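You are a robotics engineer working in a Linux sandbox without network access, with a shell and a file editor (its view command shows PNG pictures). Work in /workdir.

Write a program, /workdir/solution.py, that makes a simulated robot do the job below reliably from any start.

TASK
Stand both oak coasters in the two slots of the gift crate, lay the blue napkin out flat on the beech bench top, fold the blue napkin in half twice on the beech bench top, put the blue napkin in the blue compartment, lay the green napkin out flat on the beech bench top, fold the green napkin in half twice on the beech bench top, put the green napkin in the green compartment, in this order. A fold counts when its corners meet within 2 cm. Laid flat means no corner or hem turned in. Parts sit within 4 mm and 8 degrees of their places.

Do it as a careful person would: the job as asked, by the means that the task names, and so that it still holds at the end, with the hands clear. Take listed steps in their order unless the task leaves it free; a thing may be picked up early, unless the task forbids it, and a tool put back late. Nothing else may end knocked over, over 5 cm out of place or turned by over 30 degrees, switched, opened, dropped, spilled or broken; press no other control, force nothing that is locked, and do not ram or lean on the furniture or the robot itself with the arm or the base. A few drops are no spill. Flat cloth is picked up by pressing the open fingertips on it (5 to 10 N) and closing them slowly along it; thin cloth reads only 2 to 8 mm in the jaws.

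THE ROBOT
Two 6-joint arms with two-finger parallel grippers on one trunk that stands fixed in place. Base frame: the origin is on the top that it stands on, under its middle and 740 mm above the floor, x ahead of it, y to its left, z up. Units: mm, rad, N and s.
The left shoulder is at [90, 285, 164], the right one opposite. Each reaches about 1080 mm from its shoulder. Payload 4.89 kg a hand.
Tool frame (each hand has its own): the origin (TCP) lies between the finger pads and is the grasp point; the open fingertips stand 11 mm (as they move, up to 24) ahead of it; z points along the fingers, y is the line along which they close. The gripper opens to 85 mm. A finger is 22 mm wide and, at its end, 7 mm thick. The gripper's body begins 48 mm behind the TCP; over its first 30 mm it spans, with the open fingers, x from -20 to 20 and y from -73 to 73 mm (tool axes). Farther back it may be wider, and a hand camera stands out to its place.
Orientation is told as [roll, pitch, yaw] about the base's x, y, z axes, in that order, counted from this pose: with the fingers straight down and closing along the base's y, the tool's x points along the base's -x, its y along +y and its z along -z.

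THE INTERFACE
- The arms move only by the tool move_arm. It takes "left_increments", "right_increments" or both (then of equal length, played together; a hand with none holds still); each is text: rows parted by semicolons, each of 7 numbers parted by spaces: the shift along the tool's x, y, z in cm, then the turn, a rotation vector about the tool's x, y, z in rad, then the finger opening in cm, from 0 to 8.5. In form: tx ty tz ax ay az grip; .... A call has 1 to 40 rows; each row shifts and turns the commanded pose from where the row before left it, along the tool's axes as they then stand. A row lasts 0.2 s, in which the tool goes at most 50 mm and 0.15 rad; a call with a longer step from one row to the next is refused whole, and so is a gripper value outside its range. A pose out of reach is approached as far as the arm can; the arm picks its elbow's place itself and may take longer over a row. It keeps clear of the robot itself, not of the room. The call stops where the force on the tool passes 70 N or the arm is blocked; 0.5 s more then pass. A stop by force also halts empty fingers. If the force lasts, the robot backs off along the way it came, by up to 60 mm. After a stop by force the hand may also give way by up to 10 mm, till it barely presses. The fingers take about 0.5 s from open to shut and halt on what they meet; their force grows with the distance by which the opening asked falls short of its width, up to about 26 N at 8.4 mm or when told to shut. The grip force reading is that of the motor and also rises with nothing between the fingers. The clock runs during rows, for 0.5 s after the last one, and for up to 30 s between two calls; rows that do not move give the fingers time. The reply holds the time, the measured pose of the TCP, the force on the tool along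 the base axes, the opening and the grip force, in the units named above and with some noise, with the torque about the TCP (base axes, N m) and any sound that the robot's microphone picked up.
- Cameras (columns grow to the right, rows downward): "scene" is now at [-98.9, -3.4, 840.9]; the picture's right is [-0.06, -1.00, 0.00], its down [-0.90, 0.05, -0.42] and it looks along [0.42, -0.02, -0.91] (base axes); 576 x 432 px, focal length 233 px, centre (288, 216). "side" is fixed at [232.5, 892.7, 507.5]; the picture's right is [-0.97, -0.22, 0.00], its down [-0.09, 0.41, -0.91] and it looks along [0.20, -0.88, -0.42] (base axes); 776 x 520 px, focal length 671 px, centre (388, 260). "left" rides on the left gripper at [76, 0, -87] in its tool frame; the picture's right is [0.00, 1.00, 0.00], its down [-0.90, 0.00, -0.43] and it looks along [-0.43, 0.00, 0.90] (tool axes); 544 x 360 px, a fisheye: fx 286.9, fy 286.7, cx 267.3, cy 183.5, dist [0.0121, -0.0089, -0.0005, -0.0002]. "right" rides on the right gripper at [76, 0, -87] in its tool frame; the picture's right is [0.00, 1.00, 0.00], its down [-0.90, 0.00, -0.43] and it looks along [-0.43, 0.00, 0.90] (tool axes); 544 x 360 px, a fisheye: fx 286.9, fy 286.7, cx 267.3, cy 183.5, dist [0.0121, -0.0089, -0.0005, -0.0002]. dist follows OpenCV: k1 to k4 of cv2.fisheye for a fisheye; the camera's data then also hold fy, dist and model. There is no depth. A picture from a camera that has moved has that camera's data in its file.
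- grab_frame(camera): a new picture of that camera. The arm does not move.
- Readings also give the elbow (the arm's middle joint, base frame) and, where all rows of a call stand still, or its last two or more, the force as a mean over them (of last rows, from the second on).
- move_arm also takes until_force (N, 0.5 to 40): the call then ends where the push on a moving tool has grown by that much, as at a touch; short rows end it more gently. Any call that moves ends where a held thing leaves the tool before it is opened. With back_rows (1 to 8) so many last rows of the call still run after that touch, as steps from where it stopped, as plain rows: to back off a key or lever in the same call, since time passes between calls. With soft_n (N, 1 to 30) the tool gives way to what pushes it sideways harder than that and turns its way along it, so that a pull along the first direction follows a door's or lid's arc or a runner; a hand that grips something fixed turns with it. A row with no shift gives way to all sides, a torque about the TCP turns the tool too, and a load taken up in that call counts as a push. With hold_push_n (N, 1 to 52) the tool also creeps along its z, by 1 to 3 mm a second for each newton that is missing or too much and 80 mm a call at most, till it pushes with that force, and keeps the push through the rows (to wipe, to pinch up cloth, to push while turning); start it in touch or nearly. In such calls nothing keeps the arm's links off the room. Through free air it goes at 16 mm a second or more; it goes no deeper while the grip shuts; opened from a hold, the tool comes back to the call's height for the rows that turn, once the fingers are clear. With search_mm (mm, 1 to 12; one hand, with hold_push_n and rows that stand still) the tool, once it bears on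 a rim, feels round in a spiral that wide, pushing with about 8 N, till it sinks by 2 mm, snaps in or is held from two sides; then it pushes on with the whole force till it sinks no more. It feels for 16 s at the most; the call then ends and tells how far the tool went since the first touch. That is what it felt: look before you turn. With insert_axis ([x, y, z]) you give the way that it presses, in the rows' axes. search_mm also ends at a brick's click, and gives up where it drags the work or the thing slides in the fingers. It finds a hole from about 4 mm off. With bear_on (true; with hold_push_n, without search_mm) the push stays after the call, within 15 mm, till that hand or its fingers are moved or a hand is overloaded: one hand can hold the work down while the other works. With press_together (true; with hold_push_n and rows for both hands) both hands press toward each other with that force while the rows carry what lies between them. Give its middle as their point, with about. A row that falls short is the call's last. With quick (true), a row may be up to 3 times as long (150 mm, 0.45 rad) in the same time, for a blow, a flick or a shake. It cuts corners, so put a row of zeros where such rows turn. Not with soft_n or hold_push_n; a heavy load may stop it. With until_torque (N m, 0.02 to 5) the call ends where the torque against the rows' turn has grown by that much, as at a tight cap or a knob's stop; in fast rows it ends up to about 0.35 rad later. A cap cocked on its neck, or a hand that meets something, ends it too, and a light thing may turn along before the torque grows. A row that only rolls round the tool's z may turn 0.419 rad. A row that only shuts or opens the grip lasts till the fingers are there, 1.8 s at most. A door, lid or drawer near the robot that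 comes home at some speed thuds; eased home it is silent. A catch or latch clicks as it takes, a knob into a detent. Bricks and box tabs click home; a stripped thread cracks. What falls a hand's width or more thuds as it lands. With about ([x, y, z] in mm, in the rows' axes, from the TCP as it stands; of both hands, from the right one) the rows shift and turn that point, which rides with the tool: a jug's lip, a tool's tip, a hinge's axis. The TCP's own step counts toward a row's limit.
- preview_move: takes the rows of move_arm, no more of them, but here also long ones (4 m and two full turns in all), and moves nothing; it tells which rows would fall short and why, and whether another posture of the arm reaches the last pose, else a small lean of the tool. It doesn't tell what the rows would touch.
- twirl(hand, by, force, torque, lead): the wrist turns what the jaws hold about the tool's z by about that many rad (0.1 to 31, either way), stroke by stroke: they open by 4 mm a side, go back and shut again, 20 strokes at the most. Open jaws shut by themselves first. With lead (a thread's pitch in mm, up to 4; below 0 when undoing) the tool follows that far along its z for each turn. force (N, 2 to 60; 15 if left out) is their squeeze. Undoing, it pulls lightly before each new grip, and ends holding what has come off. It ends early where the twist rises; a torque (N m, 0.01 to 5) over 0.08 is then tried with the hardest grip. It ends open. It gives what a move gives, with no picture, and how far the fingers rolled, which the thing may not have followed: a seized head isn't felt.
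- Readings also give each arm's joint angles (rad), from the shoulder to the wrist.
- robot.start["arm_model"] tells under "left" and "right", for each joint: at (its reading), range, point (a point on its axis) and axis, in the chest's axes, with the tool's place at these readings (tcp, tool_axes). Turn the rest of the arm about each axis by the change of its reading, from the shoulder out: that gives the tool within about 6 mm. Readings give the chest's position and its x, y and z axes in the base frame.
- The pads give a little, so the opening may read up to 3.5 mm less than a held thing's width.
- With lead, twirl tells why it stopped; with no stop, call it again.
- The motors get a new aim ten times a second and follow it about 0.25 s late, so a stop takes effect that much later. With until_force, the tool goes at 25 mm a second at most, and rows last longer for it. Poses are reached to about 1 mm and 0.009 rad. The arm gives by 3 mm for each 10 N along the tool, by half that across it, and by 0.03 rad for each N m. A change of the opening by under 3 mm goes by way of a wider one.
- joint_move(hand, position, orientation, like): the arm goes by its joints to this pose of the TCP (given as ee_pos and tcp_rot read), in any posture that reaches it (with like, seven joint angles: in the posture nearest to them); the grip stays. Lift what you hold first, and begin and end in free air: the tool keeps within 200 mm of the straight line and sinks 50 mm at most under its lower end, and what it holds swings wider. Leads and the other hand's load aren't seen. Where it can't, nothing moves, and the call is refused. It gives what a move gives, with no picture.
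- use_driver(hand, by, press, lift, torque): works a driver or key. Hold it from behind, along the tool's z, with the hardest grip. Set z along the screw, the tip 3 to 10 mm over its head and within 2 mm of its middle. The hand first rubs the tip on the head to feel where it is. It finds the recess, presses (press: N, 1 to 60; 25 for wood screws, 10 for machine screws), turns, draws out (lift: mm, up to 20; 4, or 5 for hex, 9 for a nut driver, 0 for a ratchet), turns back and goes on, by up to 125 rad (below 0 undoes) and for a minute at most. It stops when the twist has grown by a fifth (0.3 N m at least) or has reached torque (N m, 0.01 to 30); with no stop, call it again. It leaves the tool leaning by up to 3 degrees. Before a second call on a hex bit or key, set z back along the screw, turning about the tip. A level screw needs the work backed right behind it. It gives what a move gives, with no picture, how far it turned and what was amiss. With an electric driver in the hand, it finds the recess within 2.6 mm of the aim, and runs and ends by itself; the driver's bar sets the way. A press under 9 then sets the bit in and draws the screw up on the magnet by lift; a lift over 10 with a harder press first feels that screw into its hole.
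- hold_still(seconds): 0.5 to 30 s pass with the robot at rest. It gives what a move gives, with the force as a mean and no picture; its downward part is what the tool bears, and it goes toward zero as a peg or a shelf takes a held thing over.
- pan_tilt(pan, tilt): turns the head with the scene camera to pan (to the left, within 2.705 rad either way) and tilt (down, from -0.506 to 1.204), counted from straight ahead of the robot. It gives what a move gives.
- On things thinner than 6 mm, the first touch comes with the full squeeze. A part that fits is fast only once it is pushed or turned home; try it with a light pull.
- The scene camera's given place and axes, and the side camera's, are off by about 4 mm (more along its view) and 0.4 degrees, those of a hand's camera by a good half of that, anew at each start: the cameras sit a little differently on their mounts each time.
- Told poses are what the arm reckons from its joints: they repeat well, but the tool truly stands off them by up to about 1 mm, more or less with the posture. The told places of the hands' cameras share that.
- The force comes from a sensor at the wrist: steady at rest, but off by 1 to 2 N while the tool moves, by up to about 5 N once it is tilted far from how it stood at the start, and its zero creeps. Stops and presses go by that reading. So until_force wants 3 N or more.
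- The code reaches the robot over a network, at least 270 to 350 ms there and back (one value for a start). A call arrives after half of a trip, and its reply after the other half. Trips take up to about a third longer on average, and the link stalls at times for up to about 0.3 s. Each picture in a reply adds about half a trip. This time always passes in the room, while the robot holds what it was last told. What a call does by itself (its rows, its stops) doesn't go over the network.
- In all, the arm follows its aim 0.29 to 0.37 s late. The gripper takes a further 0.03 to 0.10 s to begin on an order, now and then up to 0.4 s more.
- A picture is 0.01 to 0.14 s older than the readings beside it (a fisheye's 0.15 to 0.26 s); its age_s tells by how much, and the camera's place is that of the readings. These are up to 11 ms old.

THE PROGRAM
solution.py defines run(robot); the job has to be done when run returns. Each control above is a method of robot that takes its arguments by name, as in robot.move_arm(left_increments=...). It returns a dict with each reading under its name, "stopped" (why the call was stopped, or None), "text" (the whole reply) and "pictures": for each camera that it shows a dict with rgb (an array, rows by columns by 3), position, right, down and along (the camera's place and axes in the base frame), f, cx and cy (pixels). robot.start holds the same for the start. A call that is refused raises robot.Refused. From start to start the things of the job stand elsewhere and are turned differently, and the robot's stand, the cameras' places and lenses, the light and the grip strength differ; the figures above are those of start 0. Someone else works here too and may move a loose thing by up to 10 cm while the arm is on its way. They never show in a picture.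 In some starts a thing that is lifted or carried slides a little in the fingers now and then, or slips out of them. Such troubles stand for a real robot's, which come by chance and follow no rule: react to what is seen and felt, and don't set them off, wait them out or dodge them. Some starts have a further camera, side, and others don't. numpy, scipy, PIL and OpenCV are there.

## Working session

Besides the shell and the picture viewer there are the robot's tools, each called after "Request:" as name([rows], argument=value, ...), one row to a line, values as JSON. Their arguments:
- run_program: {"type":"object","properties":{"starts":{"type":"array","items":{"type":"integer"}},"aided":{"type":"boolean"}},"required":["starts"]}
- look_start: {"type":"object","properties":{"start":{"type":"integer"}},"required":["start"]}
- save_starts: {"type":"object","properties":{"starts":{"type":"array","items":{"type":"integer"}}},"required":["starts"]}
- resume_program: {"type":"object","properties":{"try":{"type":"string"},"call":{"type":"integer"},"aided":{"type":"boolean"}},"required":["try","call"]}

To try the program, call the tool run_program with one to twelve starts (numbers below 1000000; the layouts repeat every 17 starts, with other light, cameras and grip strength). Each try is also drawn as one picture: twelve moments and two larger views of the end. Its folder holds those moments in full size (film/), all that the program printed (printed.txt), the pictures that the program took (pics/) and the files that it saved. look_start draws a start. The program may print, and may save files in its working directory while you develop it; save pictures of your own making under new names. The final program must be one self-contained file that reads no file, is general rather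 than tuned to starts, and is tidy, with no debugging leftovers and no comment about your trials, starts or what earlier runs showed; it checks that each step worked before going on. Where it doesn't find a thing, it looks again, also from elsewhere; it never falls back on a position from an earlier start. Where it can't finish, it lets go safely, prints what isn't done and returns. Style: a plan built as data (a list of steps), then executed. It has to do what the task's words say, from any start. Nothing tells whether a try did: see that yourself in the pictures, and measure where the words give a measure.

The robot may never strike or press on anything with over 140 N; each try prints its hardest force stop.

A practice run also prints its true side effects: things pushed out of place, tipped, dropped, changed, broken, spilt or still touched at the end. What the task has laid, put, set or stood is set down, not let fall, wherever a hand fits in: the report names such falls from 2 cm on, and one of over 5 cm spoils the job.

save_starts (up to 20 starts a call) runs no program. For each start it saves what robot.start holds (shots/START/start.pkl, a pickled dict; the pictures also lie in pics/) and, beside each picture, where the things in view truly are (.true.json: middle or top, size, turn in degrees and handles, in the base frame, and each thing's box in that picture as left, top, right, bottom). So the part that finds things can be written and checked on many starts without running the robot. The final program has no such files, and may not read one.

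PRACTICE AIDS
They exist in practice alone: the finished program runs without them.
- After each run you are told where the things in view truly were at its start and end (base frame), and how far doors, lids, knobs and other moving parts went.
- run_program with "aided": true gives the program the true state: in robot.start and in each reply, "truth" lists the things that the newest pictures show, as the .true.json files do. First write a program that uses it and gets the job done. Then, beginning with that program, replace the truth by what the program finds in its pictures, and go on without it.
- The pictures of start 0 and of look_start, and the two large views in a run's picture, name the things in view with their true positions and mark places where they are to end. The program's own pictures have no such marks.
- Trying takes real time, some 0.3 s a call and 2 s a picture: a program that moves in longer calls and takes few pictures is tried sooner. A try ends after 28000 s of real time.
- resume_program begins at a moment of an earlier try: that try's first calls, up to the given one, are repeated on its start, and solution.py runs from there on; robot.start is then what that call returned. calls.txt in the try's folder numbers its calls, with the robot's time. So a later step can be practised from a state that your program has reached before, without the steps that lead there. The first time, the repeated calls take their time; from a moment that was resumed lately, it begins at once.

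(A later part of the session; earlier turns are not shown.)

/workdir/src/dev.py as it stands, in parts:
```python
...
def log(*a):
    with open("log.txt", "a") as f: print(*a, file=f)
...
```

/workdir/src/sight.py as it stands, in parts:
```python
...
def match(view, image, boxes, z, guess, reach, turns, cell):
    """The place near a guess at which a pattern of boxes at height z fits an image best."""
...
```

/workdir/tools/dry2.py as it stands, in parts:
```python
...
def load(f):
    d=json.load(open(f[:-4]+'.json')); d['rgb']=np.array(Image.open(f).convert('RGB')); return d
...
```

```bash
cd /workdir; cat src/bench.py; cat exp/common.py; cat exp/e41.py; cat exp/e22.py; cat tools/build.py; ls tools exp runs | head -150
```

```text
from motion import *  #src
from sight import *  #src
# ---------------------------------------------------------------- the bench

FLOOR_POINTS = grid(*[np.arange(-COMPARTMENT, COMPARTMENT + 1, 1.5)] * 2)


def hang_pose(holder, yaw=0.0):
    """Where a hand holds a napkin up for the other one."""
    return Pose([345.0, 160.0 * OUTWARD[holder], 540.0], turned(yaw), 0)


def lookout(taker):
    """From where a hand looks at the napkin that the other one holds up."""
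    yaw = halfway(taker).yaw(taker)
    return Pose([*(hang_pose(OTHER[taker]).pos[:2] - 175 * heading(yaw)), 315], turned(yaw, -1.15), OPEN)


class Bench:
    """What the cameras have told of the bench and the crate."""

    def __init__(self, arms):
        self.arms = arms
        self.camera_error = np.zeros(3)  # of the left hand's camera, in its tool's axes
        self.camera_checked = False
        self.crate = self.crate_view = None
        self.obstacles = []  # low things that the fingers keep off, each a place and half its size
        self.bare_floors = {}
        self.backdrops = {}

    def look(self, camera):
        view = View(self.arms.robot.grab_frame(camera=camera)["pictures"][camera])  #final
        view = snap(self.arms, camera)  #dev
        if camera == "left":
            view.pos -= self.arms.aim["left"].axes @ self.camera_error
        return view

    def search_crate(self):
        """The crate's rough place, as the head's camera sees it."""
        for pan in (None, 0.0, 0.5, -0.5):
            if pan is not None:
                self.arms.route({hand: parked(hand).but(grip=self.arms.aim[hand].grip) for hand in HANDS})
                self.arms.robot.pan_tilt(pan=pan, tilt=1.15)
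            crate = spot_crate(self.look("scene"), Place([400, 0], 0), 400, degrees_within(180, 6))
            log("spot", crate.middle, crate.yaw, crate.score)  #dev
            if crate.score > 1.0:
                return crate
        raise Trouble("the crate is not to be seen")

    def look_at_crate(self, turn=0.0):
        """Finds the crate's exact place from above, with the left hand."""
        self.crate = self.crate or self.search_crate()
        for _ in range(4):
            guess, yaw = self.crate, self.crate.yaw + turn
            above = Pose([*(guess.middle + 15 * heading(yaw)), 200], turned(yaw), self.arms.aim["left"].grip)
            aside = parked("right").but(by=[0, min(guess.middle[1], 0), 0])
            self.arms.route({"left": above, "right": aside})
            self.crate_view = self.look("left")
            rough = spot_crate(self.crate_view, guess, 130, degrees_within(30, 5))
            self.crate = measure_crate(self.crate_view, rough) if rough.score > 0.9 else self.search_crate()
            log("crate", self.crate.middle, "%.1f deg, scores %.2f %.2f" % (np.degrees(self.crate.yaw), rough.score, self.crate.score), "true", truth(self.arms, "plywood gift crate"))  #dev
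            if rough.score > 0.9 and length(self.crate.middle - guess.middle) < 20:
                return self.crate
        raise Trouble("the crate could not be measured")

    def check_camera(self):
        """Finds how far the left hand's camera is off: its error turns with the hand, the crate does not."""
        from_behind, from_before = self.look_at_crate(-np.pi), self.look_at_crate()
        error = (from_before.middle - from_behind.middle) / 2
        log("camera error", error)  #dev
        if length(error) < 12:
            self.camera_error = self.arms.aim["left"].axes.T @ np.r_[error, 0]
            self.camera_checked = True

    def note_backgrounds(self):
        """Takes the pictures against which a napkin shows up later: in its compartment and hanging in the air."""
        self.look_at_crate()
        self.bare_floors = {colour: self.floor_brightness(colour) for colour in COMPARTMENT_Y}
        for taker in HANDS:
            self.arms.route({OTHER[taker]: hang_pose(OTHER[taker]).but(grip=OPEN), taker: halfway(taker)},
                            {taker: lookout(taker)})
            self.backdrops[taker] = self.look(taker)
            self.arms.route({taker: halfway(taker)})
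        self.arms.route({hand: parked(hand) for hand in HANDS})

    def crate_colour(self, xs, ys):
        """The colour of a part of the crate's top in the last look at it."""
        colours = self.crate_view.sample(log_colours(self.crate_view), self.crate.at(grid(xs, ys)), RIM_TOP)
        return np.median(colours, axis=(0, 1))

    def compartment(self, colour):
        return Place(self.crate.at([0, COMPARTMENT_Y[colour]]), self.crate.yaw)

    def floor_brightness(self, colour):
        points = self.compartment(colour).at(FLOOR_POINTS)
        return self.crate_view.sample(log_colours(self.crate_view)[..., 0], points, FLOOR_TOP + 4)

    def contents(self, colour):
        """The outline of what lies in a compartment, by the change from its bare floor; None if nothing does."""
        change = cv2.GaussianBlur(self.floor_brightness(colour) - self.bare_floors[colour], (0, 0), 1.0)
        np.save("change_%s_%d" % (colour, NS[0]), change)  #dev
        mask = cv2.morphologyEx((np.abs(change) > 0.08).astype(np.uint8), cv2.MORPH_OPEN, np.ones((7, 7), np.uint8))
        found = [Outline(self.compartment(colour).at(FLOOR_POINTS[contour[:, 0, 1], contour[:, 0, 0]]))
                 for contour in contours_of(mask)]
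        return max((outline for outline in found if outline.area > 2500), key=lambda o: o.area, default=None)

    def has_room(self, hand, point, yaw, opening):
        """Whether an upright hand reaches down to a point, clear of the crate's walls and of the coasters."""
        frame = Place(point, yaw)
        fingers = frame.at(grid([-13, 13], np.linspace(-1, 1, 5) * (opening / 2 + 9)))
        body = frame.at([(-100, 0), (-76, -25), (-76, 25), (-50, 0), *grid([-20, 20], [-73, -36, 0, 36, 73]).reshape(-1, 2)])
        within = any(np.abs(self.compartment(colour).local(fingers)).max() < COMPARTMENT - 5 for colour in COMPARTMENT_Y)
        return (length(point - ARM_BASE[hand]) > 262 and 85 < point[0] < 660 and length(point) > 108
                and abs(yaw - mid_yaw(hand, point)) < 2.9
                and (within or self.crate.clearance(fingers, CRATE) > 4)
                and self.crate.clearance(body, (52, 30)) > 0
                and all(place.clearance(fingers, half) > 0 for place, half in self.obstacles))
def run_no(): return int(os.getcwd().split("/")[-1].split("_")[0])
def true_open(arms):
    t = truth(arms, COLOUR[0]); return t[0][1] if t else 0
def setup(robot, resumed=False):
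    arms = Arms(robot); bench = Bench(arms); moves = ClothMoves(bench); coasters = Coasters(bench)
    nap = Napkin(moves, "blue")
    if resumed:
        LAST[0] = robot.start
        c = things(robot.start, "plywood gift crate")[0]
        bench.crate = Place(c["centre"][:2], 0.0); nap.handled = True
    def act(text, f, look=True):
        log("ACT", text, "napkin t", arms.reply["t"], "call", CALLS[0])
        try: f()
        except (Trouble, robot.Refused) as e:
            log("TROUBLE", e); let_go(arms, coasters, moves)
        nap.outline = None
        if look: nap.seen()
    return arms, bench, moves, nap, act
def true_corners(arms):
    return np.array(things(LAST[0], COLOUR[0])[0]["own_corners"], float)
def peek(arms, holder, tag):
    other = OTHER[holder]; s = OUTWARD[other]; p = arms.aim[holder].fingertips()
    arms.route({other: Pose([p[0] + 70, p[1] + 170 * s, 200], turned(-1.9 * s, -0.6), OPEN)})
    shot(arms, tag, [other])
    arms.route({other: parked(other)})
def gap_now(arms):
    t = things(LAST[0], COLOUR[0])
    if not t: return -1
    c = np.array(t[0]["own_corners"], float); return max(length(p - q) for p in c for q in c)
BASE = dict(shots=True, inset=16, hem_tip=0, ear_lean=0.0, offset=0.0, side=20, splay=(0.12, 0.22), open2=40.0, flap=12.0, press2=6.0,
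            path=[(-62, 208), (10, 180), (100, 125), (135, 85), (120, 72)], land=[(45, 68), (15, 45), (-6, 26), (0, 13)],
            bite=30.0, toward=0.0, press3=5.0, scoop=0.12, into=[(-165, 150, 0), (-160, 100, 0), (-70, 85, 0), (-35, 45, 0.5), (-15, 18, 1)])
def order_corners(arms):
    c = true_corners(arms); m = c.mean(0)
    ORDER[0] = sorted(range(4), key=lambda i: (c[i, 0] > m[0], c[i, 1] > m[1]))
def variant(st):
    k = st % 12; VAR.update(BASE)
    VAR.update([dict(), dict(offset=8.0, side=16), dict(open2=52.0)][k % 3])
    VAR.update([dict(), dict(bite=38.0, scoop=0.1), dict(bite=24.0, scoop=0.2), dict(bite=32.0, scoop=0.05, toward=15.0)][k % 4])
    if k >= 6: VAR.update([dict(), dict(hem_tip=40), dict(inset=30), dict(hem_tip=40, ear_lean=0.04), dict(ear_lean=0.04), dict(hem_tip=28)][k - 6])
    return ["blue"] if k < 6 else ["green"]
def run(robot):
    st = start_no(); robot = Counting(robot)
    arms = Arms(robot); bench = Bench(arms); moves = ClothMoves(bench); coasters = Coasters(bench)
    def act(nap, text, f, look=True):
        log("ACT", text, "napkin t", arms.reply["t"], "call", CALLS[0]); ok = True
        try: f()
        except (Trouble, robot.Refused) as e:
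            log("TROUBLE", e); let_go(arms, coasters, moves); ok = False
        nap.outline = None
        if look: nap.seen()
        return ok
    try:
        bench.check_camera(); bench.note_backgrounds()
        for colour in variant(st):
            log("VAR", colour, {k: v for k, v in VAR.items() if v != BASE[k]})
            nap = Napkin(moves, colour); nap.seen(); t0 = arms.reply["t"]
            while arms.reply["t"] < t0 + 210:
                act(nap, "lay", nap.open_up)
                if nap.is_flat(): log("DONE napkin"); break
            if true_open(arms) > 0.9:
                order_corners(arms); tell(arms, "flat")
                act(nap, "fold", nap.fold_once); tell(arms, "halved")
                if 0.44 < true_open(arms) < 0.56:
                    act(nap, "fold again", nap.fold_again); tell(arms, "quartered")
                    if 0.18 < true_open(arms) < 0.33:
                        act(nap, "put", nap.stow, False); nap.is_stowed(); tell(arms, "stowed")
    except Exception: log("CRASH", traceback.format_exc()[-900:]); print("crash")
def fold2(nap, opening, press, depth=22, off=3.0, lean=0.4, rows=12):
    arms, moves = nap.arms, nap.moves
    a, b, c, d = facing(nap.take_in_hand().quad(), heading(0))
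    left, right = (b + c) / 2, (a + d) / 2
    along = unit(left - right); way = -left_of(along)
    grips = {"left": Grip(left - depth * along - off * way, way, bearing(-along), 0.15 * along), "right": Grip(right + 18 * along - off * way, way, bearing(along), -0.15 * along)}
    def at(hand, z, gap=opening): return fingers_at(grips[hand], 0, z, gap)
    c0 = true_corners(arms)
    order = sorted(range(4), key=lambda i: (c0[i, 0] > 220, c0[i, 2]))
    def tell(tag): log(tag, true_corners(arms)[order].round().astype(int).tolist(), [arms.opening(h) for h in HANDS])
    tell("before")
    arms.route(*[{hand: at(hand, z) for hand in grips} for z in (125, 22)])
    arms.move({h: at(h, 6) for h in grips}, step=5)
    gaps = [opening] * 8 + list(np.linspace(opening, 0, rows)) + [0, 0]
    arms.play({h: pressing_rows([at(h, arms.aim[h].fingertips()[2], g) for g in gaps]) for h in HANDS}, hold_push_n=press)
    log("moved", (true_corners(arms) - c0)[order, :2].round().astype(int).tolist(), [arms.opening(h) for h in HANDS]); shot(arms, "g-pinched", ["left"])
    arms.holding = {h: CLOTH_HOLD for h in HANDS}
    hang = 125 - opening / 2
    end = np.array([300.0, 0.0])
    start = (sum(g.point for g in grips.values()) / 2 - end) @ way
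    ends = {h: g._replace(point=g.point - way * start) for h, g in grips.items()}
    arms.route({h: fingers_at(g, way * start, hang + 40, 0) for h, g in ends.items()}, step=15)
    tell("lifted"); shot(arms, "h-lifted", ["left"])
    arms.route({h: fingers_at(g, way * -135, hang + 40, 0) for h, g in ends.items()}, step=20)
    def at2(gone, height, share=1.0, gap=0.0):
        return {hand: fingers_at(grip, way * gone, height, gap, way * lean * share) for hand, grip in ends.items()}
    level = 4.0
    arms.move(at2(-125, hang + 15, 0), at2(-90, hang - 5, 0.33), at2(-30, 30), at2(0, level + 8), step=12)
    tell("down"); shot(arms, "i-down", ["left"])
    arms.holding.clear()
    arms.move(at2(1, level + 10, gap=12), at2(3, level + 12, gap=24), at2(3 + 40 * lean, level + 40, gap=28), step=8)
    arms.route(at2(3 + 55 * lean, level + 125, 0, 40))
    tell("end")

def run(robot):
    robot = Counting(robot); arms, bench, moves, nap, act = setup(robot, True)
    v = dict(opening=60, press=2.5, off=7.0)
    log(v)
    try: act("fold again", lambda: fold2(nap, **v))
    except Exception: log("CRASH", traceback.format_exc()[-900:]); print("crash")
import sys,re
# build.py [final] [devrun file]: concatenates src into solution.py
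final='final' in sys.argv
extra=[a for a in sys.argv[1:] if a.endswith('.py')]
def source(p): return open('/workdir/exp/common.py').read()+open(extra[0]).read() if p=='devrun' and extra else open('/workdir/src/%s.py'%p).read()
parts=['geo']+([] if final else ['dev'])+['motion','sight','bench','coasters','napkin','plan']
out=[]
for p in parts+([] if final else ['devrun']):
    lines=[]
    for l in source(p).rstrip('\n').split('\n'):
        if l.endswith('#src') or l.endswith('#dev' if final else '#final'): continue
        lines.append(re.sub(r'\s+#final$','',l))
    out.append('\n'.join(lines))
open('/workdir/solution.py','w').write('\n\n\n'.join(out)+'\n')
compile(open('/workdir/solution.py').read(),'solution.py','exec')
print('built',sum(o.count('\n')+3 for o in out),'lines')
exp:
common.py
e18.py
e19.py
e21.py
e22.py
e26.py
e27.py
e29.py
e38.py
e40.py
e41.py

runs:
002_start0
003_start0
004_start0
004_start1
004_start2
005_start0
005_start1
005_start2
005_start3
005_start4
005_start5
005_start6
005_start7
006_start0
006_start1
006_start2
006_start3
006_start4
006_start5
007_start0
007_start1
007_start10
007_start2
007_start3
007_start4
007_start5
007_start6
007_start7
007_start9
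008_start0
009_start0
010_start0
011_start0
011_start1
011_start2
011_start3
011_start4
011_start5
012_start0
013_start0
014_start0
015_start0
016_start19
016_start23
016_start25
016_start27
016_start29
016_start30
016_start32
016_start33
017_start34
017_start35
017_start36
017_start37
017_start39
017_start41
017_start44
017_start45
017_start49
018_start0
018_start1
018_start10
018_start11
018_start2
018_start3
018_start4
018_start5
018_start6
018_start7
018_start8
018_start9
019_start8
020_start10
021_start10
022_start10
023_start8
024_start10
025_start8
026_start10
027_start10
028_start10
029_start10
030_start10
031_start8
032_start8
033_start10
034_start8
035_start10
036_start8
037_start10
038_start10
039_start10
040_start56
040_start57
040_start58
040_start59
040_start60
040_start61
040_start62
040_start63
040_start64
040_start65
040_start66
040_start67
041_start72
041_start73
041_start74
041_start75
041_start76
041_start77
041_start78
041_start79
041_start80
041_start81
041_start82
041_start83

tools:
after.py
brief.py
build.py
camerr.py
carvetest.py
cases.py
crop.py
dry.py
dry2.py
dry3.py
flat.sh
hemtest.py
lays.py
looks.py
mont.py
rigidtest.py
scans.py
scanview.py
```

```bash
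cd /workdir; for r in 021 022 023 024 025 026 027 028; do for d in runs/${r}_*; do echo "== $d"; grep -E "^(\{|before|moved|lifted|down|end|pinch)" $d/log.txt | cut -c1-170; done; done; cat exp/e26.py | head -40
```

```text
== runs/021_start10
== runs/022_start10
{'opening': 70, 'press': 2.5}
before [[105, 60, 1], [99, 60, 2], [361, 56, 2], [358, 56, 3]] [85.2, 85.2]
moved [[29, 1], [32, 0], [-28, 0], [-30, -3]] [9.2, 2.9]
lifted [[207, 48, 32], [206, 55, 38], [230, 49, 6], [227, 56, 24]] [9.2, 2.4]
down [[202, 49, 5], [208, 56, 6], [175, 44, 1], [206, 64, 5]] [9.2, 2.4]
end [[201, 49, 6], [208, 55, 6], [175, 44, 1], [205, 64, 5]] [39.6, 40.0]
== runs/023_start8
{'opening': 70, 'press': 2.5}
before [[97, 75, 1], [92, 76, 3], [342, 46, 1], [348, 44, 1]] [84.8, 84.8]
moved [[28, -6], [28, -9], [-30, -1], [-24, -5]] [8.4, 2.8]
lifted [[213, 42, 11], [213, 58, 30], [238, 62, 40], [219, 36, 8]] [8.0, 2.4]
down [[181, 43, 1], [212, 61, 4], [228, 67, 1], [183, 32, 1]] [4.3, 2.4]
end [[181, 43, 1], [212, 61, 3], [228, 67, 1], [183, 32, 1]] [40.5, 40.0]
== runs/024_start10
{'opening': 60, 'press': 2.5, 'off': 7.0}
before [[105, 60, 1], [99, 60, 2], [361, 56, 2], [358, 56, 3]] [85.2, 85.2]
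moved [[25, 2], [29, 2], [-17, -8], [-22, -4]] [2.9, 2.4]
lifted [[205, 64, 47], [203, 62, 47], [229, 48, 6], [226, 62, 20]] [2.9, 2.4]
down [[214, 66, 7], [212, 64, 7], [177, 48, 1], [194, 64, 3]] [2.9, 2.4]
end [[214, 66, 7], [212, 64, 7], [177, 48, 1], [194, 64, 3]] [40.4, 40.0]
== runs/025_start8
{'opening': 60, 'press': 2.5, 'off': 7.0}
before [[97, 75, 1], [92, 76, 3], [342, 46, 1], [348, 44, 1]] [84.8, 84.8]
moved [[17, -5], [21, -6], [-25, 1], [-17, -5]] [2.8, 8.8]
lifted [[207, 58, 33], [204, 56, 35], [230, 65, 34], [202, 46, 7]] [2.8, 8.4]
down [[206, 63, 3], [206, 60, 4], [216, 70, 1], [188, 58, 6]] [2.8, 8.8]
end [[205, 63, 3], [205, 60, 5], [216, 70, 1], [187, 59, 6]] [40.5, 40.0]
== runs/026_start10
{}
before [[105, 60, 1], [99, 60, 2], [361, 56, 2], [358, 56, 3]] [85.2, 85.2]
pinched [[121, 59, 0], [126, 59, 6], [358, 59, 2], [353, 61, 2]] [1.6, 4.8]
lifted [[127, 1, 1], [206, 60, 84], [359, 59, 2], [354, 61, 2]] [1.6, 1.6]
down [[208, -22, 12], [328, 59, 15], [360, 59, 1], [357, 59, 2]] [1.6, 1.6]
end [[202, -24, 2], [325, 61, 15], [360, 59, 1], [357, 59, 3]] [40.0, 40.4]
== runs/027_start10
{}
before [[105, 60, 1], [99, 60, 2], [361, 56, 2], [358, 56, 3]] 85.2 [286.5 -24.7 264. ] [-1.0, 0.3, 0.0]
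== runs/028_start10
{}
before [[105, 60, 1], [99, 60, 2], [361, 56, 2], [358, 56, 3]] 85.2 [286.5 -24.7 264. ] [-1.0, 0.3, 0.0]
pinched [[105, 60, 1], [99, 60, 2], [361, 56, 2], [358, 56, 3]] 0.0 [224.1 -36.9  42.9] [0.2, -1.0, 0.5]
def fold2(nap, depth=28, beyond=10, press=5, tilt=0.08, lean=0.5, rows=12):
    arms, moves = nap.arms, nap.moves
    a, b, c, d = facing(nap.take_in_hand().quad(), heading(0))   # a far right, b far left, c near left, d near right
    along = unit(c - d); way = -left_of(along)
    opening = depth + beyond
    mid = depth - opening / 2
    grips = {"left": Grip(c - 20 * along + mid * way, way, bearing(-along), 0.15 * along), "right": Grip(d + 18 * along + mid * way, way, bearing(along), -0.15 * along)}
    def at(hand, z, gap=opening): return fingers_at(grips[hand], way * (opening - gap) / 2, z, gap, -way * tilt)
    c0 = true_corners(arms)
    order = sorted(range(4), key=lambda i: (c0[i, 0] > 220, c0[i, 2]))
    def tell(tag): log(tag, true_corners(arms)[order].round().astype(int).tolist(), [arms.opening(h) for h in HANDS])
    tell("before")
    arms.route(*[{hand: at(hand, z) for hand in grips} for z in (125, 22)])
    arms.move({h: at(h, 6) for h in grips}, step=5)
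    def close(gaps): arms.play({h: pressing_rows([at(h, arms.aim[h].fingertips()[2], g) for g in gaps]) for h in HANDS}, hold_push_n=press)
    gaps = list(np.linspace(opening, 0, rows))
    close([opening] * 6 + gaps[:7]); shot(arms, "f-closing", ["left"])
    close(gaps[7:] + [0, 0])
    tell("pinched"); shot(arms, "g-pinched", ["left"])
    arms.holding = {h: CLOTH_HOLD for h in HANDS}
    starts = {h: g.point + way * opening / 2 for h, g in grips.items()}
    far = unit(b - a); out = -left_of(far)
    ends = {"left": Grip(b - 20 * far - depth * out, out, bearing(-far), 0.15 * far), "right": Grip(a + 18 * far - depth * out, out, bearing(far), -0.15 * far)}
    def at2(part, height, share=1.0, gap=0.0, more=0.0):
        return {h: fingers_at(g, (starts[h] - g.point) * (1 - part) + out * more, height, gap, out * lean * share) for h, g in ends.items()}
    arms.move(at2(0.08, 25, 0), at2(0.4, 80, 0), step=12)
    tell("lifted"); shot(arms, "h-lifted", ["left"])
    arms.move(at2(0.6, 78, 0.3), at2(0.9, 28), at2(1, 12), step=12)
    tell("down"); shot(arms, "i-down", ["left"])
    arms.holding.clear()
    arms.move(at2(1, 14, gap=12, more=1), at2(1, 16, gap=24, more=3), at2(1, 44, gap=28, more=3 + 40 * lean), step=8)
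    arms.route(at2(1, 130, 0, 40, 3 + 55 * lean))
    tell("end")

def run(robot):
    robot = Counting(robot); arms, bench, moves, nap, act = setup(robot, True)
    v = dict()
    log(v)
    try: act("fold again", lambda: fold2(nap, **v))
    except Exception: log("CRASH", traceback.format_exc()[-900:]); print("crash")
```

```bash
cd /workdir; for s in 72 73 74 75 76 77 78 79 80 81 82 83; do echo "== $s $(grep VAR runs/041_start$s/log.txt | cut -c1-60)"; grep -E "^T (halved|gripped|raised)" runs/041_start$s/log.txt | cut -c3-120; done; python3 - <<'E'
import json,glob
f=sorted(glob.glob('/workdir/runs/041_start80/snaps/*.json'))[-3]
d=json.load(open(f))
for t in d['truth']:
    if 'napkin' in t['name']: print(t)
E
```

```text
== 72 VAR blue {}
halved [[92,86,1],[91,90,6],[346,57,1],[342,55,2]] gap 257 open 85.0 85.0
gripped [[131,84,0],[128,86,2],[340,57,1],[336,55,2]] gap 214 open 8.4 4.9
raised [[164,78,94],[160,82,97],[315,66,1],[311,63,2]] gap 183 open 8.4 2.4
== 73 VAR blue {'offset': 8.0, 'side': 16, 'bite': 38.0, 'scoop': 
halved [[103,74,1],[95,66,1],[354,68,4],[351,70,4]] gap 259 open 85.1 84.8
gripped [[141,76,0],[130,67,0],[353,69,4],[349,72,3]] gap 223 open 9.0 2.9
raised [[171,77,106],[162,70,100],[325,76,4],[321,79,3]] gap 189 open 2.9 2.9
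== 74 VAR blue {'open2': 52.0, 'bite': 24.0, 'scoop': 0.2}
halved [[92,71,1],[91,71,3],[349,69,1],[347,71,2]] gap 258 open 85.2 85.2
gripped [[140,70,1],[138,71,2],[344,73,1],[342,74,2]] gap 206 open 8.1 2.8
raised [[159,57,77],[166,68,89],[307,74,1],[305,76,1]] gap 167 open 7.8 2.8
== 75 VAR blue {'bite': 32.0, 'toward': 15.0, 'scoop': 0.05}
halved [[158,88,1],[160,97,4],[385,4,1],[385,13,39]] gap 243 open 85.1 85.1
gripped [[195,77,0],[197,86,3],[385,4,1],[385,16,31]] gap 205 open 5.1 4.0
raised [[229,70,90],[232,78,98],[373,32,1],[372,27,5]] gap 177 open 4.5 2.9
== 76 VAR blue {'offset': 8.0, 'side': 16}
halved [[98,77,1],[102,79,5],[354,57,1],[359,55,2]] gap 262 open 85.2 85.2
gripped [[131,72,0],[138,76,3],[350,61,1],[356,58,2]] gap 225 open 8.7 1.9
raised [[146,30,40],[172,73,96],[319,66,1],[325,64,2]] gap 186 open 8.7 1.9
== 77 VAR blue {'open2': 52.0, 'bite': 38.0, 'scoop': 0.1}
halved [[85,74,1],[89,77,6],[339,55,1],[345,58,2]] gap 260 open 85.1 85.1
gripped [[126,74,1],[135,73,3],[334,56,1],[340,59,2]] gap 215 open 8.2 2.6
raised [[151,56,69],[157,71,95],[304,59,1],[309,63,2]] gap 178 open 8.2 2.6
== 78 VAR green {'bite': 24.0, 'scoop': 0.2}
halved [[119,51,12],[123,57,7],[357,80,7],[368,82,11]] gap 251 open 85.2 85.2
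gripped [[142,54,5],[156,59,1],[352,76,7],[363,77,11]] gap 222 open 5.9 2.5
raised [[171,54,94],[183,57,99],[322,76,7],[334,79,11]] gap 185 open 2.5 2.5
== 79 VAR green {'hem_tip': 40, 'offset': 8.0, 'side': 16, 'bite':
halved [[122,76,1],[112,78,1],[374,61,1],[368,66,10]] gap 263 open 85.1 84.8
gripped [[155,74,0],[152,75,1],[373,62,1],[367,68,9]] gap 221 open 4.0 2.3
raised [[184,74,95],[182,75,97],[341,65,1],[335,70,10]] gap 186 open 2.9 2.3
== 80 VAR green {'inset': 30, 'open2': 52.0}
halved [[84,59,1],[88,50,7],[339,74,1],[339,77,4]] gap 256 open 84.8 85.2
gripped [[129,63,1],[137,56,1],[336,77,1],[335,80,4]] gap 207 open 2.8 8.5
raised [[157,61,88],[158,59,102],[299,85,1],[298,88,4]] gap 175 open 2.8 8.0
== 81 VAR green {'hem_tip': 40, 'ear_lean': 0.04, 'bite': 38.0, 's
halved [[88,61,2],[85,60,5],[342,73,1],[340,78,5]] gap 257 open 85.2 85.2
gripped [[124,64,0],[123,62,1],[340,76,1],[339,80,4]] gap 217 open 2.8 2.8
raised [[154,66,97],[149,65,102],[307,75,1],[306,79,4]] gap 188 open 2.8 2.8
== 82 VAR green {'ear_lean': 0.04, 'offset': 8.0, 'side': 16, 'bit
halved [[87,64,1],[85,51,1],[345,77,2],[340,78,2]] gap 261 open 85.2 85.2
gripped [[121,67,1],[121,55,1],[341,79,1],[336,79,2]] gap 221 open 8.8 2.5
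raised [[132,55,83],[153,57,98],[307,80,1],[303,79,2]] gap 195 open 8.8 2.5
== 83 VAR green {'hem_tip': 28, 'open2': 52.0, 'bite': 32.0, 'towa
halved [[98,69,1],[103,69,11],[353,68,3],[356,71,4]] gap 258 open 85.1 85.1
gripped [[137,66,1],[152,73,1],[351,72,3],[354,75,4]] gap 217 open 2.3 2.3
raised [[172,67,84],[172,74,102],[311,74,3],[311,78,4]] gap 171 open 2.3 2.3
{'name': 'blue napkin', 'centre': [455.0, -378.0, 21.0], 'corners': [[345.0, -352.0, 14.0], [473.0, -446.0, 1.0], [529.0, -397.0, 2.0], [415.0, -311.0, 41.0]], 'top_z': 60.0, 'own_corners': [[453.0, -402.0, 1.0], [529.0, -397.0, 2.0], [520.0, -364.0, 9.0], [360.0, -345.0, 1.0]], 'lies_open': 0.23}
{'name': 'green napkin', 'centre': [204.0, 3.0, 4.0], 'corners': [[136.0, -56.0, 1.0], [262.0, -64.0, 0.0], [275.0, 53.0, 4.0], [136.0, 62.0, 1.0]], 'top_z': 19.0, 'own_corners': [[171.0, 67.0, 6.0], [164.0, 63.0, 4.0], [136.0, 62.0, 1.0], [148.0, 71.0, 1.0]], 'lies_open': 0.26}
```

```bash
cd /workdir; cat > /tmp/f1.py <<'E'
import glob,re,numpy as np,sys
for d in sorted(glob.glob('runs/04[01]_*'))+sorted(glob.glob('runs/018_*')):
    L=open(d+'/log.txt').read().split('\n')
    for i,l in enumerate(L):
        if re.match(r'ACT fold (napkin|the \w+ napkin in half t)',l):
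            blk=[]
            for m in L[i+1:]:
                if m.startswith('ACT'): break
                blk.append(m)
            p=[m for m in blk if m.startswith('pinched')]; s=[m for m in blk if m.startswith('seen')]
            lf=[m for m in blk if m.startswith('lifted')]
            if p and s:
                o=re.findall(r' o([\d.]+)',p[0]); o2=re.findall(r' o([\d.]+)',lf[0]) if lf else ''
                try: c=np.array(eval(s[0].split('TRUE ')[1])[0][0],float)
                except Exception as e: continue
                c=c[np.argsort(c[:,0])]
                n=c[:2][np.argsort(c[:2,2])]; f=c[2:][np.argsort(c[2:,2])]
                print(d[5:],o,o2,'near T-B',(n[1]-n[0]).astype(int).tolist(),'far',(f[1]-f[0]).astype(int).tolist())
E
python3 /tmp/f1.py; cat tools/flat.sh; bash tools/flat.sh 041 72 73 74 75 76 77 78 79 80 81 82 83 | cut -c1-220
```

```text
040_start56 ['2.0', '2.0'] ['2.0', '2.0'] near T-B [2, -5, 0] far [-2, -2, 1]
040_start56 ['2.0', '2.4'] ['2.0', '2.0'] near T-B [13, 20, 0] far [8, -7, 1]
040_start57 ['2.0', '2.0'] ['1.7', '2.0'] near T-B [0, 6, 2] far [-15, -48, 2]
040_start58 ['1.6', '1.6'] ['1.6', '1.6'] near T-B [-3, 0, 1] far [-11, 2, 5]
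040_start58 ['1.6', '1.6'] ['1.6', '1.6'] near T-B [5, 4, 2] far [-16, -15, 12]
040_start59 ['2.0', '2.4'] ['2.0', '2.0'] near T-B [-3, 1, 3] far [1, -1, 0]
040_start59 ['2.4', '4.4'] ['2.0', '2.4'] near T-B [3, 2, 9] far [-14, 26, 9]
040_start60 ['1.6', '2.9'] ['1.6', '2.1'] near T-B [39, -51, 4] far [12, -1, 0]
040_start61 ['1.8', '2.1'] ['1.8', '2.1'] near T-B [-8, 19, 12] far [5, 1, 1]
040_start61 ['1.8', '1.8'] ['1.8', '1.8'] near T-B [1, 1, 1] far [30, 22, 2]
040_start62 ['2.0', '2.0'] ['2.0', '2.0'] near T-B [2, 0, 0] far [1, 0, 2]
040_start62 ['2.0', '1.6'] ['2.0', '1.6'] near T-B [-14, 15, 5] far [-3, 4, 1]
040_start63 ['2.0', '1.6'] ['2.0', '1.6'] near T-B [-6, 0, 4] far [4, -7, 1]
040_start63 ['1.6', '6.5'] ['1.6', '2.9'] near T-B [-21, 28, 1] far [-26, -2, 21]
040_start64 ['1.6', '1.9'] ['1.6', '1.9'] near T-B [3, 10, 8] far [21, 42, 0]
040_start65 ['1.9', '1.6'] ['1.9', '1.6'] near T-B [1, -1, 1] far [-6, -3, 4]
040_start65 ['1.9', '1.6'] ['1.9', '1.6'] near T-B [-6, -15, 8] far [4, -1, 0]
040_start66 ['2.0', '2.0'] ['2.0', '1.6'] near T-B [8, 4, 2] far [3, -1, 0]
040_start66 ['2.0', '6.2'] ['2.0', '2.0'] near T-B [9, -11, 0] far [17, 19, 0]
040_start67 ['3.6', '2.1'] ['2.1', '2.1'] near T-B [7, -2, 7] far [4, 1, 1]
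040_start67 ['2.1', '4.4'] ['2.1', '2.1'] near T-B [-6, -3, 2] far [14, 24, 4]
041_start72 ['2.1', '2.1'] ['2.1', '2.1'] near T-B [-1, 4, 5] far [-4, -2, 1]
041_start73 ['9.0', '1.6'] ['9.0', '1.6'] near T-B [8, 8, 0] far [3, -2, 0]
041_start74 ['1.9', '1.6'] ['1.9', '1.6'] near T-B [-1, 0, 2] far [-2, 2, 1]
041_start75 ['1.6', '1.9'] ['1.6', '1.9'] near T-B [2, 9, 3] far [0, 9, 38]
041_start76 ['1.6', '4.0'] ['1.6', '1.6'] near T-B [4, 2, 4] far [5, -2, 1]
041_start77 ['2.0', '2.0'] ['2.0', '1.7'] near T-B [4, 3, 5] far [6, 3, 1]
041_start78 ['1.6', '4.7'] ['1.6', '1.6'] near T-B [-4, -6, 5] far [11, 2, 4]
041_start79 ['1.6', '1.6'] ['1.6', '1.6'] near T-B [10, -2, 0] far [-6, 5, 9]
041_start80 ['2.0', '2.0'] ['2.0', '2.0'] near T-B [4, -9, 6] far [0, 3, 3]
041_start81 ['2.0', '2.0'] ['2.0', '2.0'] near T-B [-3, -1, 3] far [-2, 5, 4]
041_start82 ['8.5', '1.5'] ['8.5', '1.5'] near T-B [2, 13, 0] far [5, -1, 0]
041_start83 ['1.7', '1.7'] ['1.7', '1.7'] near T-B [5, 0, 10] far [3, 3, 1]
018_start0 ['2.0', '2.0'] ['2.0', '2.0'] near T-B [-22, 21, 1] far [-4, -3, 2]
018_start1 ['2.0', '2.0'] ['1.6', '1.6'] near T-B [11, -10, 11] far [-40, 9, 2]
018_start10 ['1.6', '1.6'] ['1.6', '1.6'] near T-B [-6, 0, 1] far [-3, 0, 1]
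018_start11 ['1.9', '6.4'] ['1.9', '1.6'] near T-B [10, 16, 0] far [-29, -2, 4]
018_start4 ['1.7', '1.9'] ['1.9', '1.9'] near T-B [-3, 6, 2] far [-1, -2, 1]
018_start6 ['2.1', '2.1'] ['2.1', '2.1'] near T-B [-1, -4, 13] far [10, 12, 5]
018_start7 ['1.6', '1.6'] ['1.6', '1.6'] near T-B [7, -4, 0] far [-6, -1, 1]
018_start8 ['2.0', '2.0'] ['2.0', '2.0'] near T-B [-5, 1, 2] far [6, -2, 0]
018_start9 ['1.7', '1.7'] ['1.7', '1.7'] near T-B [7, -32, 0] far [1, -1, 0]
#!/bin/bash
# flat.sh run starts...: one line a start with the rounds of laying out
r=$1; shift
for s in "$@"; do echo -n "$s $(grep ^VAR runs/${r}_start$s/log.txt | cut -c5-9) "; awk '/^T flat/{f=0} /^VAR/{f=1} f' runs/${r}_start$s/log.txt | grep -E "^(seen|SMOOTH|tip|hems|TROUBLE|DONE|STROKE|ACT fold )" | sed -E 's/quad \[\[.*\]\] sides/sides/; s/ t [0-9.]+ +TRUE \[\(\[\[[-0-9]+,[-0-9]+,([0-9]+)\],\[[-0-9]+,[-0-9]+,([0-9]+)\],\[[-0-9]+,[-0-9]+,([0-9]+)\],\[[-0-9]+,[-0-9]+,([0-9]+)\]\],([0-9.]+),.*/ z\1,\2,\3,\4 o\5/; s/^tip.*/SHAKE/; s/^hems \[\].*//; s/^hems.*/HEM/; s/^STROKE.*dent/STROKE/; s/^TROUBLE (.{12}).*/!\1/; s/seen area [0-9.]+ sides \[[^]]*\] dents//; s/o0\./o/; s/\. */ /g; s/\[ */[/; s/ *\]/]/' | tr '\n' ' ' | tr -s ' ' | cut -c1-600; echo; done
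72 blue   [19 19 19 19] z1,2,9,1 o23 SHAKE [33 12 26 33] z1,1,2,1 o54 HEM [5 5 3 2] z6,7,1,1 o94 SMOOTH [5 5 2 2] z5,5,1,1 o96 DONE napkin 

73 blue   [19 19 20 20] z1,2,9,1 o23 SHAKE [9 7 5 9] z9,1,1,5 o76 HEM [3 8 8 3] z1,1,1,1 o94 SMOOTH [4 4 3 2] z1,1,1,1 o97 DONE napkin 

74 blue   [18 18 21 21] z1,2,9,1 o23 SHAKE [86 12 5 86] z1,1,1,15 o58 HEM [10 10 0 2] z5,1,1,1 o92 SMOOTH [1 6 6 2] z4,1,1,1 o95 HEM [2 2 6 6] z4,1,4,1 o96 SMOOTH [2 5 5 2] z6,1,4,1 o96 

75 blue   [20 20 19 19] z1,2,9,1 o23 SHAKE [13 13 5 7] z1,1,2,17 o63 HEM [3 4 7 7] z1,3,1,1 o93 SMOOTH [3 6 6 4] z1,1,1,1 o94 HEM [8 4 4 8] z1,4,1,1 o89 SMOOTH [4 6 6 4] z1,1,1,1 o93 DONE napkin 

76 blue   [19 19 20 20] z1,2,9,1 o23 SHAKE [15 15 7 7] z1,1,1,1 o55 HEM [6 6 2 4] z6,1,2,18 o96 SMOOTH [2 2 2 2] z5,1,1,10 o99 DONE napkin 

77 blue   [20 20 19 19] z1,2,9,1 o23 SHAKE [1 1 3 3] z4,1,1,3 o71 HEM [13 6 3 13] z13,1,1,1 o95 SMOOTH [9 6 3 9] z12,1,1,1 o97 STROKE 9 [4 4 3 4] z13,1,1,1 o99 DONE napkin 

78 green  [10 11 27 27] z4,1,52,1 o22 SHAKE [4 4 2 4] z1,1,1,10 o63 HEM [6 13 13 6] z1,1,1,11 o94 SMOOTH [6 15 15 4] z1,1,1,6 o95 STROKE 15 [6 12 12 3] z2,1,1,7 o96 [6 11 11 3] z2,1,1,7 o96 [6 11 11 4] z2,1,1,7 o96 HEM [

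79 green  [33 33 24 24] z1,1,4,1 o29 SHAKE [25 3 3 25] z1,15,17,17 o72 HEM [1 7 7 5] z1,7,1,15 o92 SMOOTH [7 7 3 4] z1,8,1,10 o95 STROKE 7 [3 3 4 4] z1,9,1,10 o95 DONE napkin 

80 green  [22 22 14 11] z1,20,40,1 o2 SHAKE [4 6 32 32] z1,1,2,1 o62 HEM [4 6 9 9] z2,1,1,5 o87 SMOOTH [5 5 5 5] z3,1,1,4 o93 DONE napkin 

81 green  [29 29 17 17] z1,2,29,1 o24 SHAKE [21 4 4 21] z7,1,1,13 o84 HEM [4 4 3 4] z6,1,11,11 o78 HEM [7 7 4 3] z6,1,1,3 o85 SMOOTH [3 4 4 3] z5,1,4,1 o97 DONE napkin 

82 green  [25 25 28 28] z1,1,30,1 o21 SHAKE [6 5 13 13] z1,3,1,1 o61 HEM [1 3 8 8] z1,3,1,4 o93 SMOOTH [3 2 5 5] z1,4,1,1 o98 DONE napkin 

83 green  [27 27 7 4] z1,3,51,1 o2 SHAKE [7 5 4 7] z8,1,1,3 o63 HEM [4 2 5 5] z2,1,1,1 o84 SMOOTH [9 9 0 5] z2,1,2,1 o87 STROKE 9 !row 1 steps [9 9 0 5] z2,1,2,1 o87 STROKE 9 !row 1 steps [9 9 1 5] z2,1,2,1 o87 STROKE 9 
```

```bash
cd /workdir; cat tools/dry3.py; cat tools/cases.py; cat tools/crop.py; ls runs/041_start81/snaps | grep png | tail -22
```

```text
import sys,os,re
# dry3.py [crate y]: runs each napkin action on a fake robot with made-up outlines; tells rows that are out of reach
src=open('/workdir/tools/dry2.py').read()
cy=float(sys.argv[1]) if len(sys.argv)>1 else 25.0
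sys.argv=['x','8','018_start8']
exec(src[:src.index("F=Fake()")])
F=Fake(); S.shot=lambda *a,**k:None
S.variant(int(os.environ.get("K",0)))
exec(os.environ.get('V',''))
arms=S.Arms(F); bench=S.Bench(arms); moves=S.ClothMoves(bench); bench.crate=S.Place([475,cy],0)
def rect(mid,size,yaw=0):
    c=S.Place(mid,yaw).at(np.array([[1,1],[-1,1],[-1,-1],[1,-1]])*np.array(size)/2)
    return S.Outline(np.vstack([np.linspace(a,b,100)[:-1] for a,b in S.sides(c)]))
look=lambda: arms.route({"left":S.Pose([272,0,300],S.turned(0,0.15),85),"right":S.parked("right")})
exec(open(os.environ.get('CASES','/workdir/tools/cases.py')).read())
S.tell=lambda *a,**k:None
for colour in ("blue","green"):
    nap=S.Napkin(moves,colour); nap.free_end=lambda end:(np.array([end+5,64.]),S.heading(0.05))
    def do(name,o,f):
        look(); t=F.r['t']; nap.outline=o; print('--',colour,name); f(); print('   %.0f s'%(F.r['t']-t))
    if colour=="blue":
        for y in (60,-60):
            nap.hem_lays=0; nap.held_side=np.array([0,-np.sign(y)]); do('hem',rect([228,y],[245,235]),nap.open_up)
            do('smooth',rect([228,y],[245,235]),nap.open_up)
            for c in rect([228,y],[248,248]).quad(): do('stroke %s'%c.round(),None,lambda: nap.stroke_corner(c,S.unit(np.array([228,y])-c),19))
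            do('f1',rect([228,y],[248,248],0.1),nap.fold_once)
        do('f2',rect([228,0],[250,123],0.1),nap.fold_again)
    do('stow',rect([250,0],[120,125],0.05),nap.stow)
print(open('log.txt').read().count('STROKE'))
import sys,glob,os
from PIL import Image, ImageDraw
# crop.py cols scale x0,y0,x1,y1 run_start:pattern ...
cols,sc=int(sys.argv[1]),float(sys.argv[2]); box=[int(a) for a in sys.argv[3].split(',')]
ims=[]
for a in sys.argv[4:]:
    r,p=a.split(':'); n,s=r.split('_')
    for f in sorted(glob.glob('/workdir/runs/%s_start%s/snaps/*%s*.png'%(n,s,p))):
        i=Image.open(f).convert('RGB').crop(box); i=i.resize((int(i.width*sc),int(i.height*sc)),Image.LANCZOS)
        ImageDraw.Draw(i).text((3,3),f.split('/')[3].split('start')[1]+' '+os.path.basename(f)[:-4],fill=(255,0,255)); ims.append(i)
w,h=ims[0].size
W=Image.new('RGB',(w*cols,h*((len(ims)+cols-1)//cols)))
for k,i in enumerate(ims): W.paste(i,((k%cols)*w,(k//cols)*h))
W.save('/workdir/view/a.png')
008_scan_right.png
009_scan_right.png
010_scan_right.png
011_scan_right.png
012_scan_right.png
013_scan_right.png
014_lookat_left.png
015_lookat_left.png
016_lookat_left.png
017_lookat_left.png
018_lookat_left.png
019_lookat_left.png
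020_lookat_left.png
021_lookat_left.png
022_gripped_left.png
023_raised_left.png
024_freeend_left.png
025_landed_left.png
026_lookat_left.png
027_regripped_left.png
028_carried_left.png
029_lookatcrate_left.png
```

```bash
cd /workdir; cat exp/e18.py | head -60; for s in 0 1 4 6 7 8 9 10 11; do echo "== $s"; awk '/^ACT fold again/{f=1} /^ACT put/{f=0} f' runs/018_start$s/log.txt | cut -c1-230 | sed -E 's/ f\[[-0-9, ]*\]//g; s/ t [0-9.]+//; s/quad .* TRUE/TRUE/' | head -7; done; ls src_old
```

```text
def shot(arms, tag, cams=("left", "right")):
    for cam in cams:
        q = arms.robot.grab_frame(camera=cam); NS[0] += 1
        base = "snaps/%03d_%s_%s" % (NS[0], tag, cam); p = q["pictures"][cam]
        os.makedirs("snaps", exist_ok=True); Image.fromarray(p["rgb"]).save(base + ".png")
        d = {k: (v.tolist() if hasattr(v, "tolist") else v) for k, v in p.items() if k != "rgb"}
        d["truth"] = q.get("truth"); d["t"] = arms.reply["t"]; d["call"] = CALLS[0]; d["colour"] = COLOUR[0]
        json.dump(d, open(base + ".json", "w"))

def hem_grips(a, b):
    along = unit(b - a)
    inward, yaw = left_of(along), nearest_angle(bearing(along), 0, np.pi)
    ends = sorted([a + 20 * along + VAR["depth"] * inward, b - 20 * along + VAR["depth"] * inward], key=lambda end: end @ heading(yaw))
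    return {hand: Grip(end, inward, yaw) for hand, end in zip(HANDS if yaw < 0 else HANDS[::-1], ends)}

def lay_by_hem(self, grips, turn_over):
    arms = self.arms
    shot(arms, "a-pinched")
    near, far = grips.values()
    middle, half = (near.point + far.point) / 2, length(far.point - near.point) / 2 - 4
    way = np.array([0.0, np.sign(cross(near.inward, heading(near.yaw))) * (-1 if turn_over else 1)])
    goal = np.array([WORK_SPOT[0] - 5, -190 * way[1]])
    def swung(part, z):
        frame = Place(middle + (goal - middle) * part ** np.array([0.6, 2.0]), near.yaw * (1 - part))
        return {hand: Pose([*frame.at([x, 0]), z], turned(frame.yaw), 0) for hand, x in zip(grips, (-half, half))}
    arms.route(swung(0, 250), step=35)
    arms.move(*[swung(part, 265) for part in ramp(max(abs(near.yaw) / 0.13, length(goal - middle) / 25, 7))])
    self.draw_taut(30)
    shot(arms, "b-hanging")
    taut = self.grips_now(HANDS, -way)
    def at(gone, height):
        return {hand: fingers_at(grip, way * gone, height, 0) for hand, grip in taut.items()}
    hang, flap = SIDE - VAR["depth"] - 20, VAR["depth"] - 20
    end = 330 - VAR["depth"]
    arms.move(at(0, hang + 25), at(30, hang + 5), at(110, hang - 25), at(end - 18, 28 + flap), at(end, 18 + flap), at(end - VAR["back"], 4), step=16)
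    say(arms, "down", COLOUR[0])
    shot(arms, "c-down")
    grips = self.grips_now(HANDS, -way)
    arms.holding.clear()
    opening, slide, press = VAR["un"]
    steps = [0] * 5 + list(np.linspace(0, opening, 12)) + [opening] * 2
    arms.play({hand: pressing_rows([fingers_at(grip, -grip.inward * (slide * gap / 2), 4, gap) for gap in steps]) for hand, grip in grips.items()}, hold_push_n=press)
    say(arms, "opened", COLOUR[0])
    shot(arms, "d-opened")
    arms.move({hand: arms.aim[hand].but(by=[0, 0, 25]) for hand in grips}, step=8)
    shot(arms, "e-lifted")
    arms.route({hand: arms.aim[hand].but(z=130) for hand in grips}, step=30)
    return way
ClothMoves.lay_by_hem = lay_by_hem

def stretch(nap):
    arms = nap.arms
    a, b, c, d = facing(nap.take_in_hand().quad(), heading(np.pi / 2))   # a far left, b near left, c near right, d far right
    for part in (0.16, 0.84):
        p, q = b + (a - b) * part, c + (d - c) * part
        out = unit(p - q)
        slack = SIDE - length(p - q)
        def at(gone, z):
            return {"left": fingers_at(Grip(p - 4 * out, -out, bearing(-out)), out * gone, z, 50), "right": fingers_at(Grip(q + 4 * out, out, bearing(out)), -out * gone, z, 50)}
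        arms.route(at(0, 110), at(0, 25))
== 0
ACT fold again napkin call 87
pinched L [239, 37, 27] o9.6 R [235, -47, 27] o9.2 TRUE [([[340,52,4],[151,44,2],[129,61,3],[353,49,2]],0.43,23.0)]
lifted L [150, 41, 161] o9.6 R [148, -44, 161] o9.2 TRUE [([[161,54,34],[144,50,23],[129,-23,1],[202,-27,1]],0.13,151.0)]
down L [310, 36, 31] o9.6 R [308, -50, 31] o8.8 TRUE [([[216,60,5],[185,51,1],[142,-28,1],[208,-22,1]],0.3,46.0)]
seen area 0.31 TRUE [([[215,60,6],[184,51,1],[142,-28,1],[208,-22,1]],0.31,44.0)]
== 1
ACT fold again napkin call 87
pinched L [236, 33, 27] o2.8 R [230, -45, 27] o2.0 TRUE [([[339,55,1],[136,51,10],[123,63,1],[318,50,1]],0.43,18.0)]
lifted L [153, 39, 164] o2.8 R [147, -39, 163] o2.0 TRUE [([[163,63,39],[143,51,38],[159,60,23],[171,53,31]],0.09,154.0)]
down L [311, 28, 34] o2.4 R [305, -51, 34] o2.0 TRUE [([[221,64,4],[200,46,11],[187,57,1],[195,51,1]],0.24,25.0)]
seen area 0.26 TRUE [([[221,65,3],[200,46,11],[187,58,1],[195,51,1]],0.26,27.0)]
== 4
ACT fold again napkin call 87
pinched L [222, 40, 28] o2.4 R [224, -44, 27] o2.4 TRUE [([[124,70,1],[122,73,4],[324,55,2],[342,39,1]],0.42,21.0)]
lifted L [149, 40, 161] o1.9 R [150, -45, 162] o2.4 TRUE [([[164,11,1],[149,59,28],[170,57,43],[178,9,1]],0.13,153.0)]
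down L [308, 41, 31] o1.9 R [310, -43, 33] o2.4 TRUE [([[172,9,1],[193,67,1],[225,64,1],[184,9,1]],0.28,28.0)]
seen area 0.28 TRUE [([[172,10,1],[193,70,1],[226,66,1],[184,10,1]],0.29,29.0)]
== 6
ACT fold again napkin call 87
pinched L [224, 37, 28] o2.8 R [223, -42, 26] o2.1 TRUE [([[123,57,2],[125,49,14],[320,53,9],[321,32,1]],0.4,23.0)]
lifted L [151, 39, 161] o2.3 R [150, -41, 162] o2.1 TRUE [([[144,47,33],[133,37,34],[169,54,42],[139,21,23]],0.1,156.0)]
down L [309, 39, 31] o2.8 R [308, -42, 32] o2.1 TRUE [([[197,51,5],[198,43,17],[220,60,1],[192,25,10]],0.23,26.0)]
seen area 0.23 TRUE [([[197,52,3],[197,43,17],[221,59,1],[192,25,10]],0.24,30.0)]
== 7
ACT fold again napkin call 87
pinched L [220, 42, 27] o2.9 R [213, -42, 27] o2.3 TRUE [([[112,65,1],[108,68,2],[324,51,2],[335,48,1]],0.43,23.0)]
lifted L [153, 48, 162] o2.9 R [146, -36, 162] o2.3 TRUE [([[150,64,24],[143,61,26],[161,72,37],[151,64,21]],0.1,156.0)]
down L [312, 35, 32] o2.9 R [305, -50, 32] o2.3 TRUE [([[192,66,1],[192,68,3],[213,73,1],[194,66,1]],0.24,28.0)]
seen area 0.26 TRUE [([[191,66,1],[192,68,3],[213,74,1],[193,66,1]],0.26,19.0)]
== 8
ACT fold again napkin call 87
pinched L [216, 40, 27] o2.8 R [204, -44, 26] o2.4 TRUE [([[120,72,1],[120,72,4],[320,44,2],[327,42,1]],0.41,27.0)]
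lifted L [155, 48, 161] o2.8 R [144, -37, 162] o2.4 TRUE [([[155,66,38],[151,65,38],[173,64,39],[154,53,14]],0.08,162.0)]
down L [313, 26, 32] o2.8 R [302, -58, 31] o2.4 TRUE [([[207,62,3],[205,59,4],[218,65,1],[187,54,4]],0.24,32.0)]
seen area 0.26 TRUE [([[206,62,3],[204,58,4],[218,65,1],[187,53,4]],0.26,26.0)]
== 9
ACT fold again napkin call 87
pinched L [220, 39, 27] o5.2 R [217, -44, 27] o2.7 TRUE [([[322,53,1],[114,31,2],[113,61,2],[331,50,1]],0.42,20.0)]
lifted L [150, 41, 162] o2.7 R [149, -41, 163] o2.3 TRUE [([[154,62,34],[147,39,30],[147,52,28],[169,38,9]],0.08,152.0)]
down L [310, 37, 34] o2.7 R [308, -46, 33] o2.3 TRUE [([[207,64,7],[195,42,11],[194,53,10],[189,30,1]],0.25,23.0)]
seen area 0.25 TRUE [([[206,63,8],[194,41,11],[193,53,10],[188,31,1]],0.28,20.0)]
== 10
ACT fold again napkin call 87
pinched L [231, 40, 27] o7.9 R [229, -42, 27] o2.4 TRUE [([[336,53,2],[115,50,2],[117,51,1],[349,47,2]],0.44,22.0)]
lifted L [152, 43, 163] o7.6 R [148, -41, 162] o2.4 TRUE [([[158,68,36],[130,42,24],[148,5,1],[157,26,1]],0.1,155.0)]
down L [310, 39, 32] o7.6 R [308, -45, 32] o2.4 TRUE [([[201,67,4],[186,47,18],[167,9,16],[192,31,1]],0.27,26.0)]
seen area 0.28 TRUE [([[201,67,4],[185,47,17],[166,9,16],[192,31,1]],0.28,24.0)]
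== 11
ACT fold again napkin call 87
pinched L [228, 36, 27] o2.6 R [222, -48, 27] o2.9 TRUE [([[332,52,1],[130,66,1],[121,50,1],[322,43,2]],0.41,31.0)]
lifted L [152, 41, 163] o2.6 R [147, -43, 162] o2.9 TRUE [([[155,56,36],[146,50,37],[140,39,23],[166,52,45]],0.1,164.0)]
down L [311, 31, 33] o2.6 R [306, -52, 33] o2.9 TRUE [([[210,63,12],[200,53,4],[188,39,3],[209,49,4]],0.24,34.0)]
seen area 0.27 TRUE [([[210,62,12],[199,53,2],[187,38,3],[207,49,2]],0.27,25.0)]
__pycache__
cloth.py
dev.py
exp_011.txt
exp_015.txt
exp_016.txt
exp_hang.py
exp_loop.py
geo.py
kin.py
motion.py
napkin_017.py
napkin_040.py
old_cloth_007.txt
rigid.py
sight.py
```

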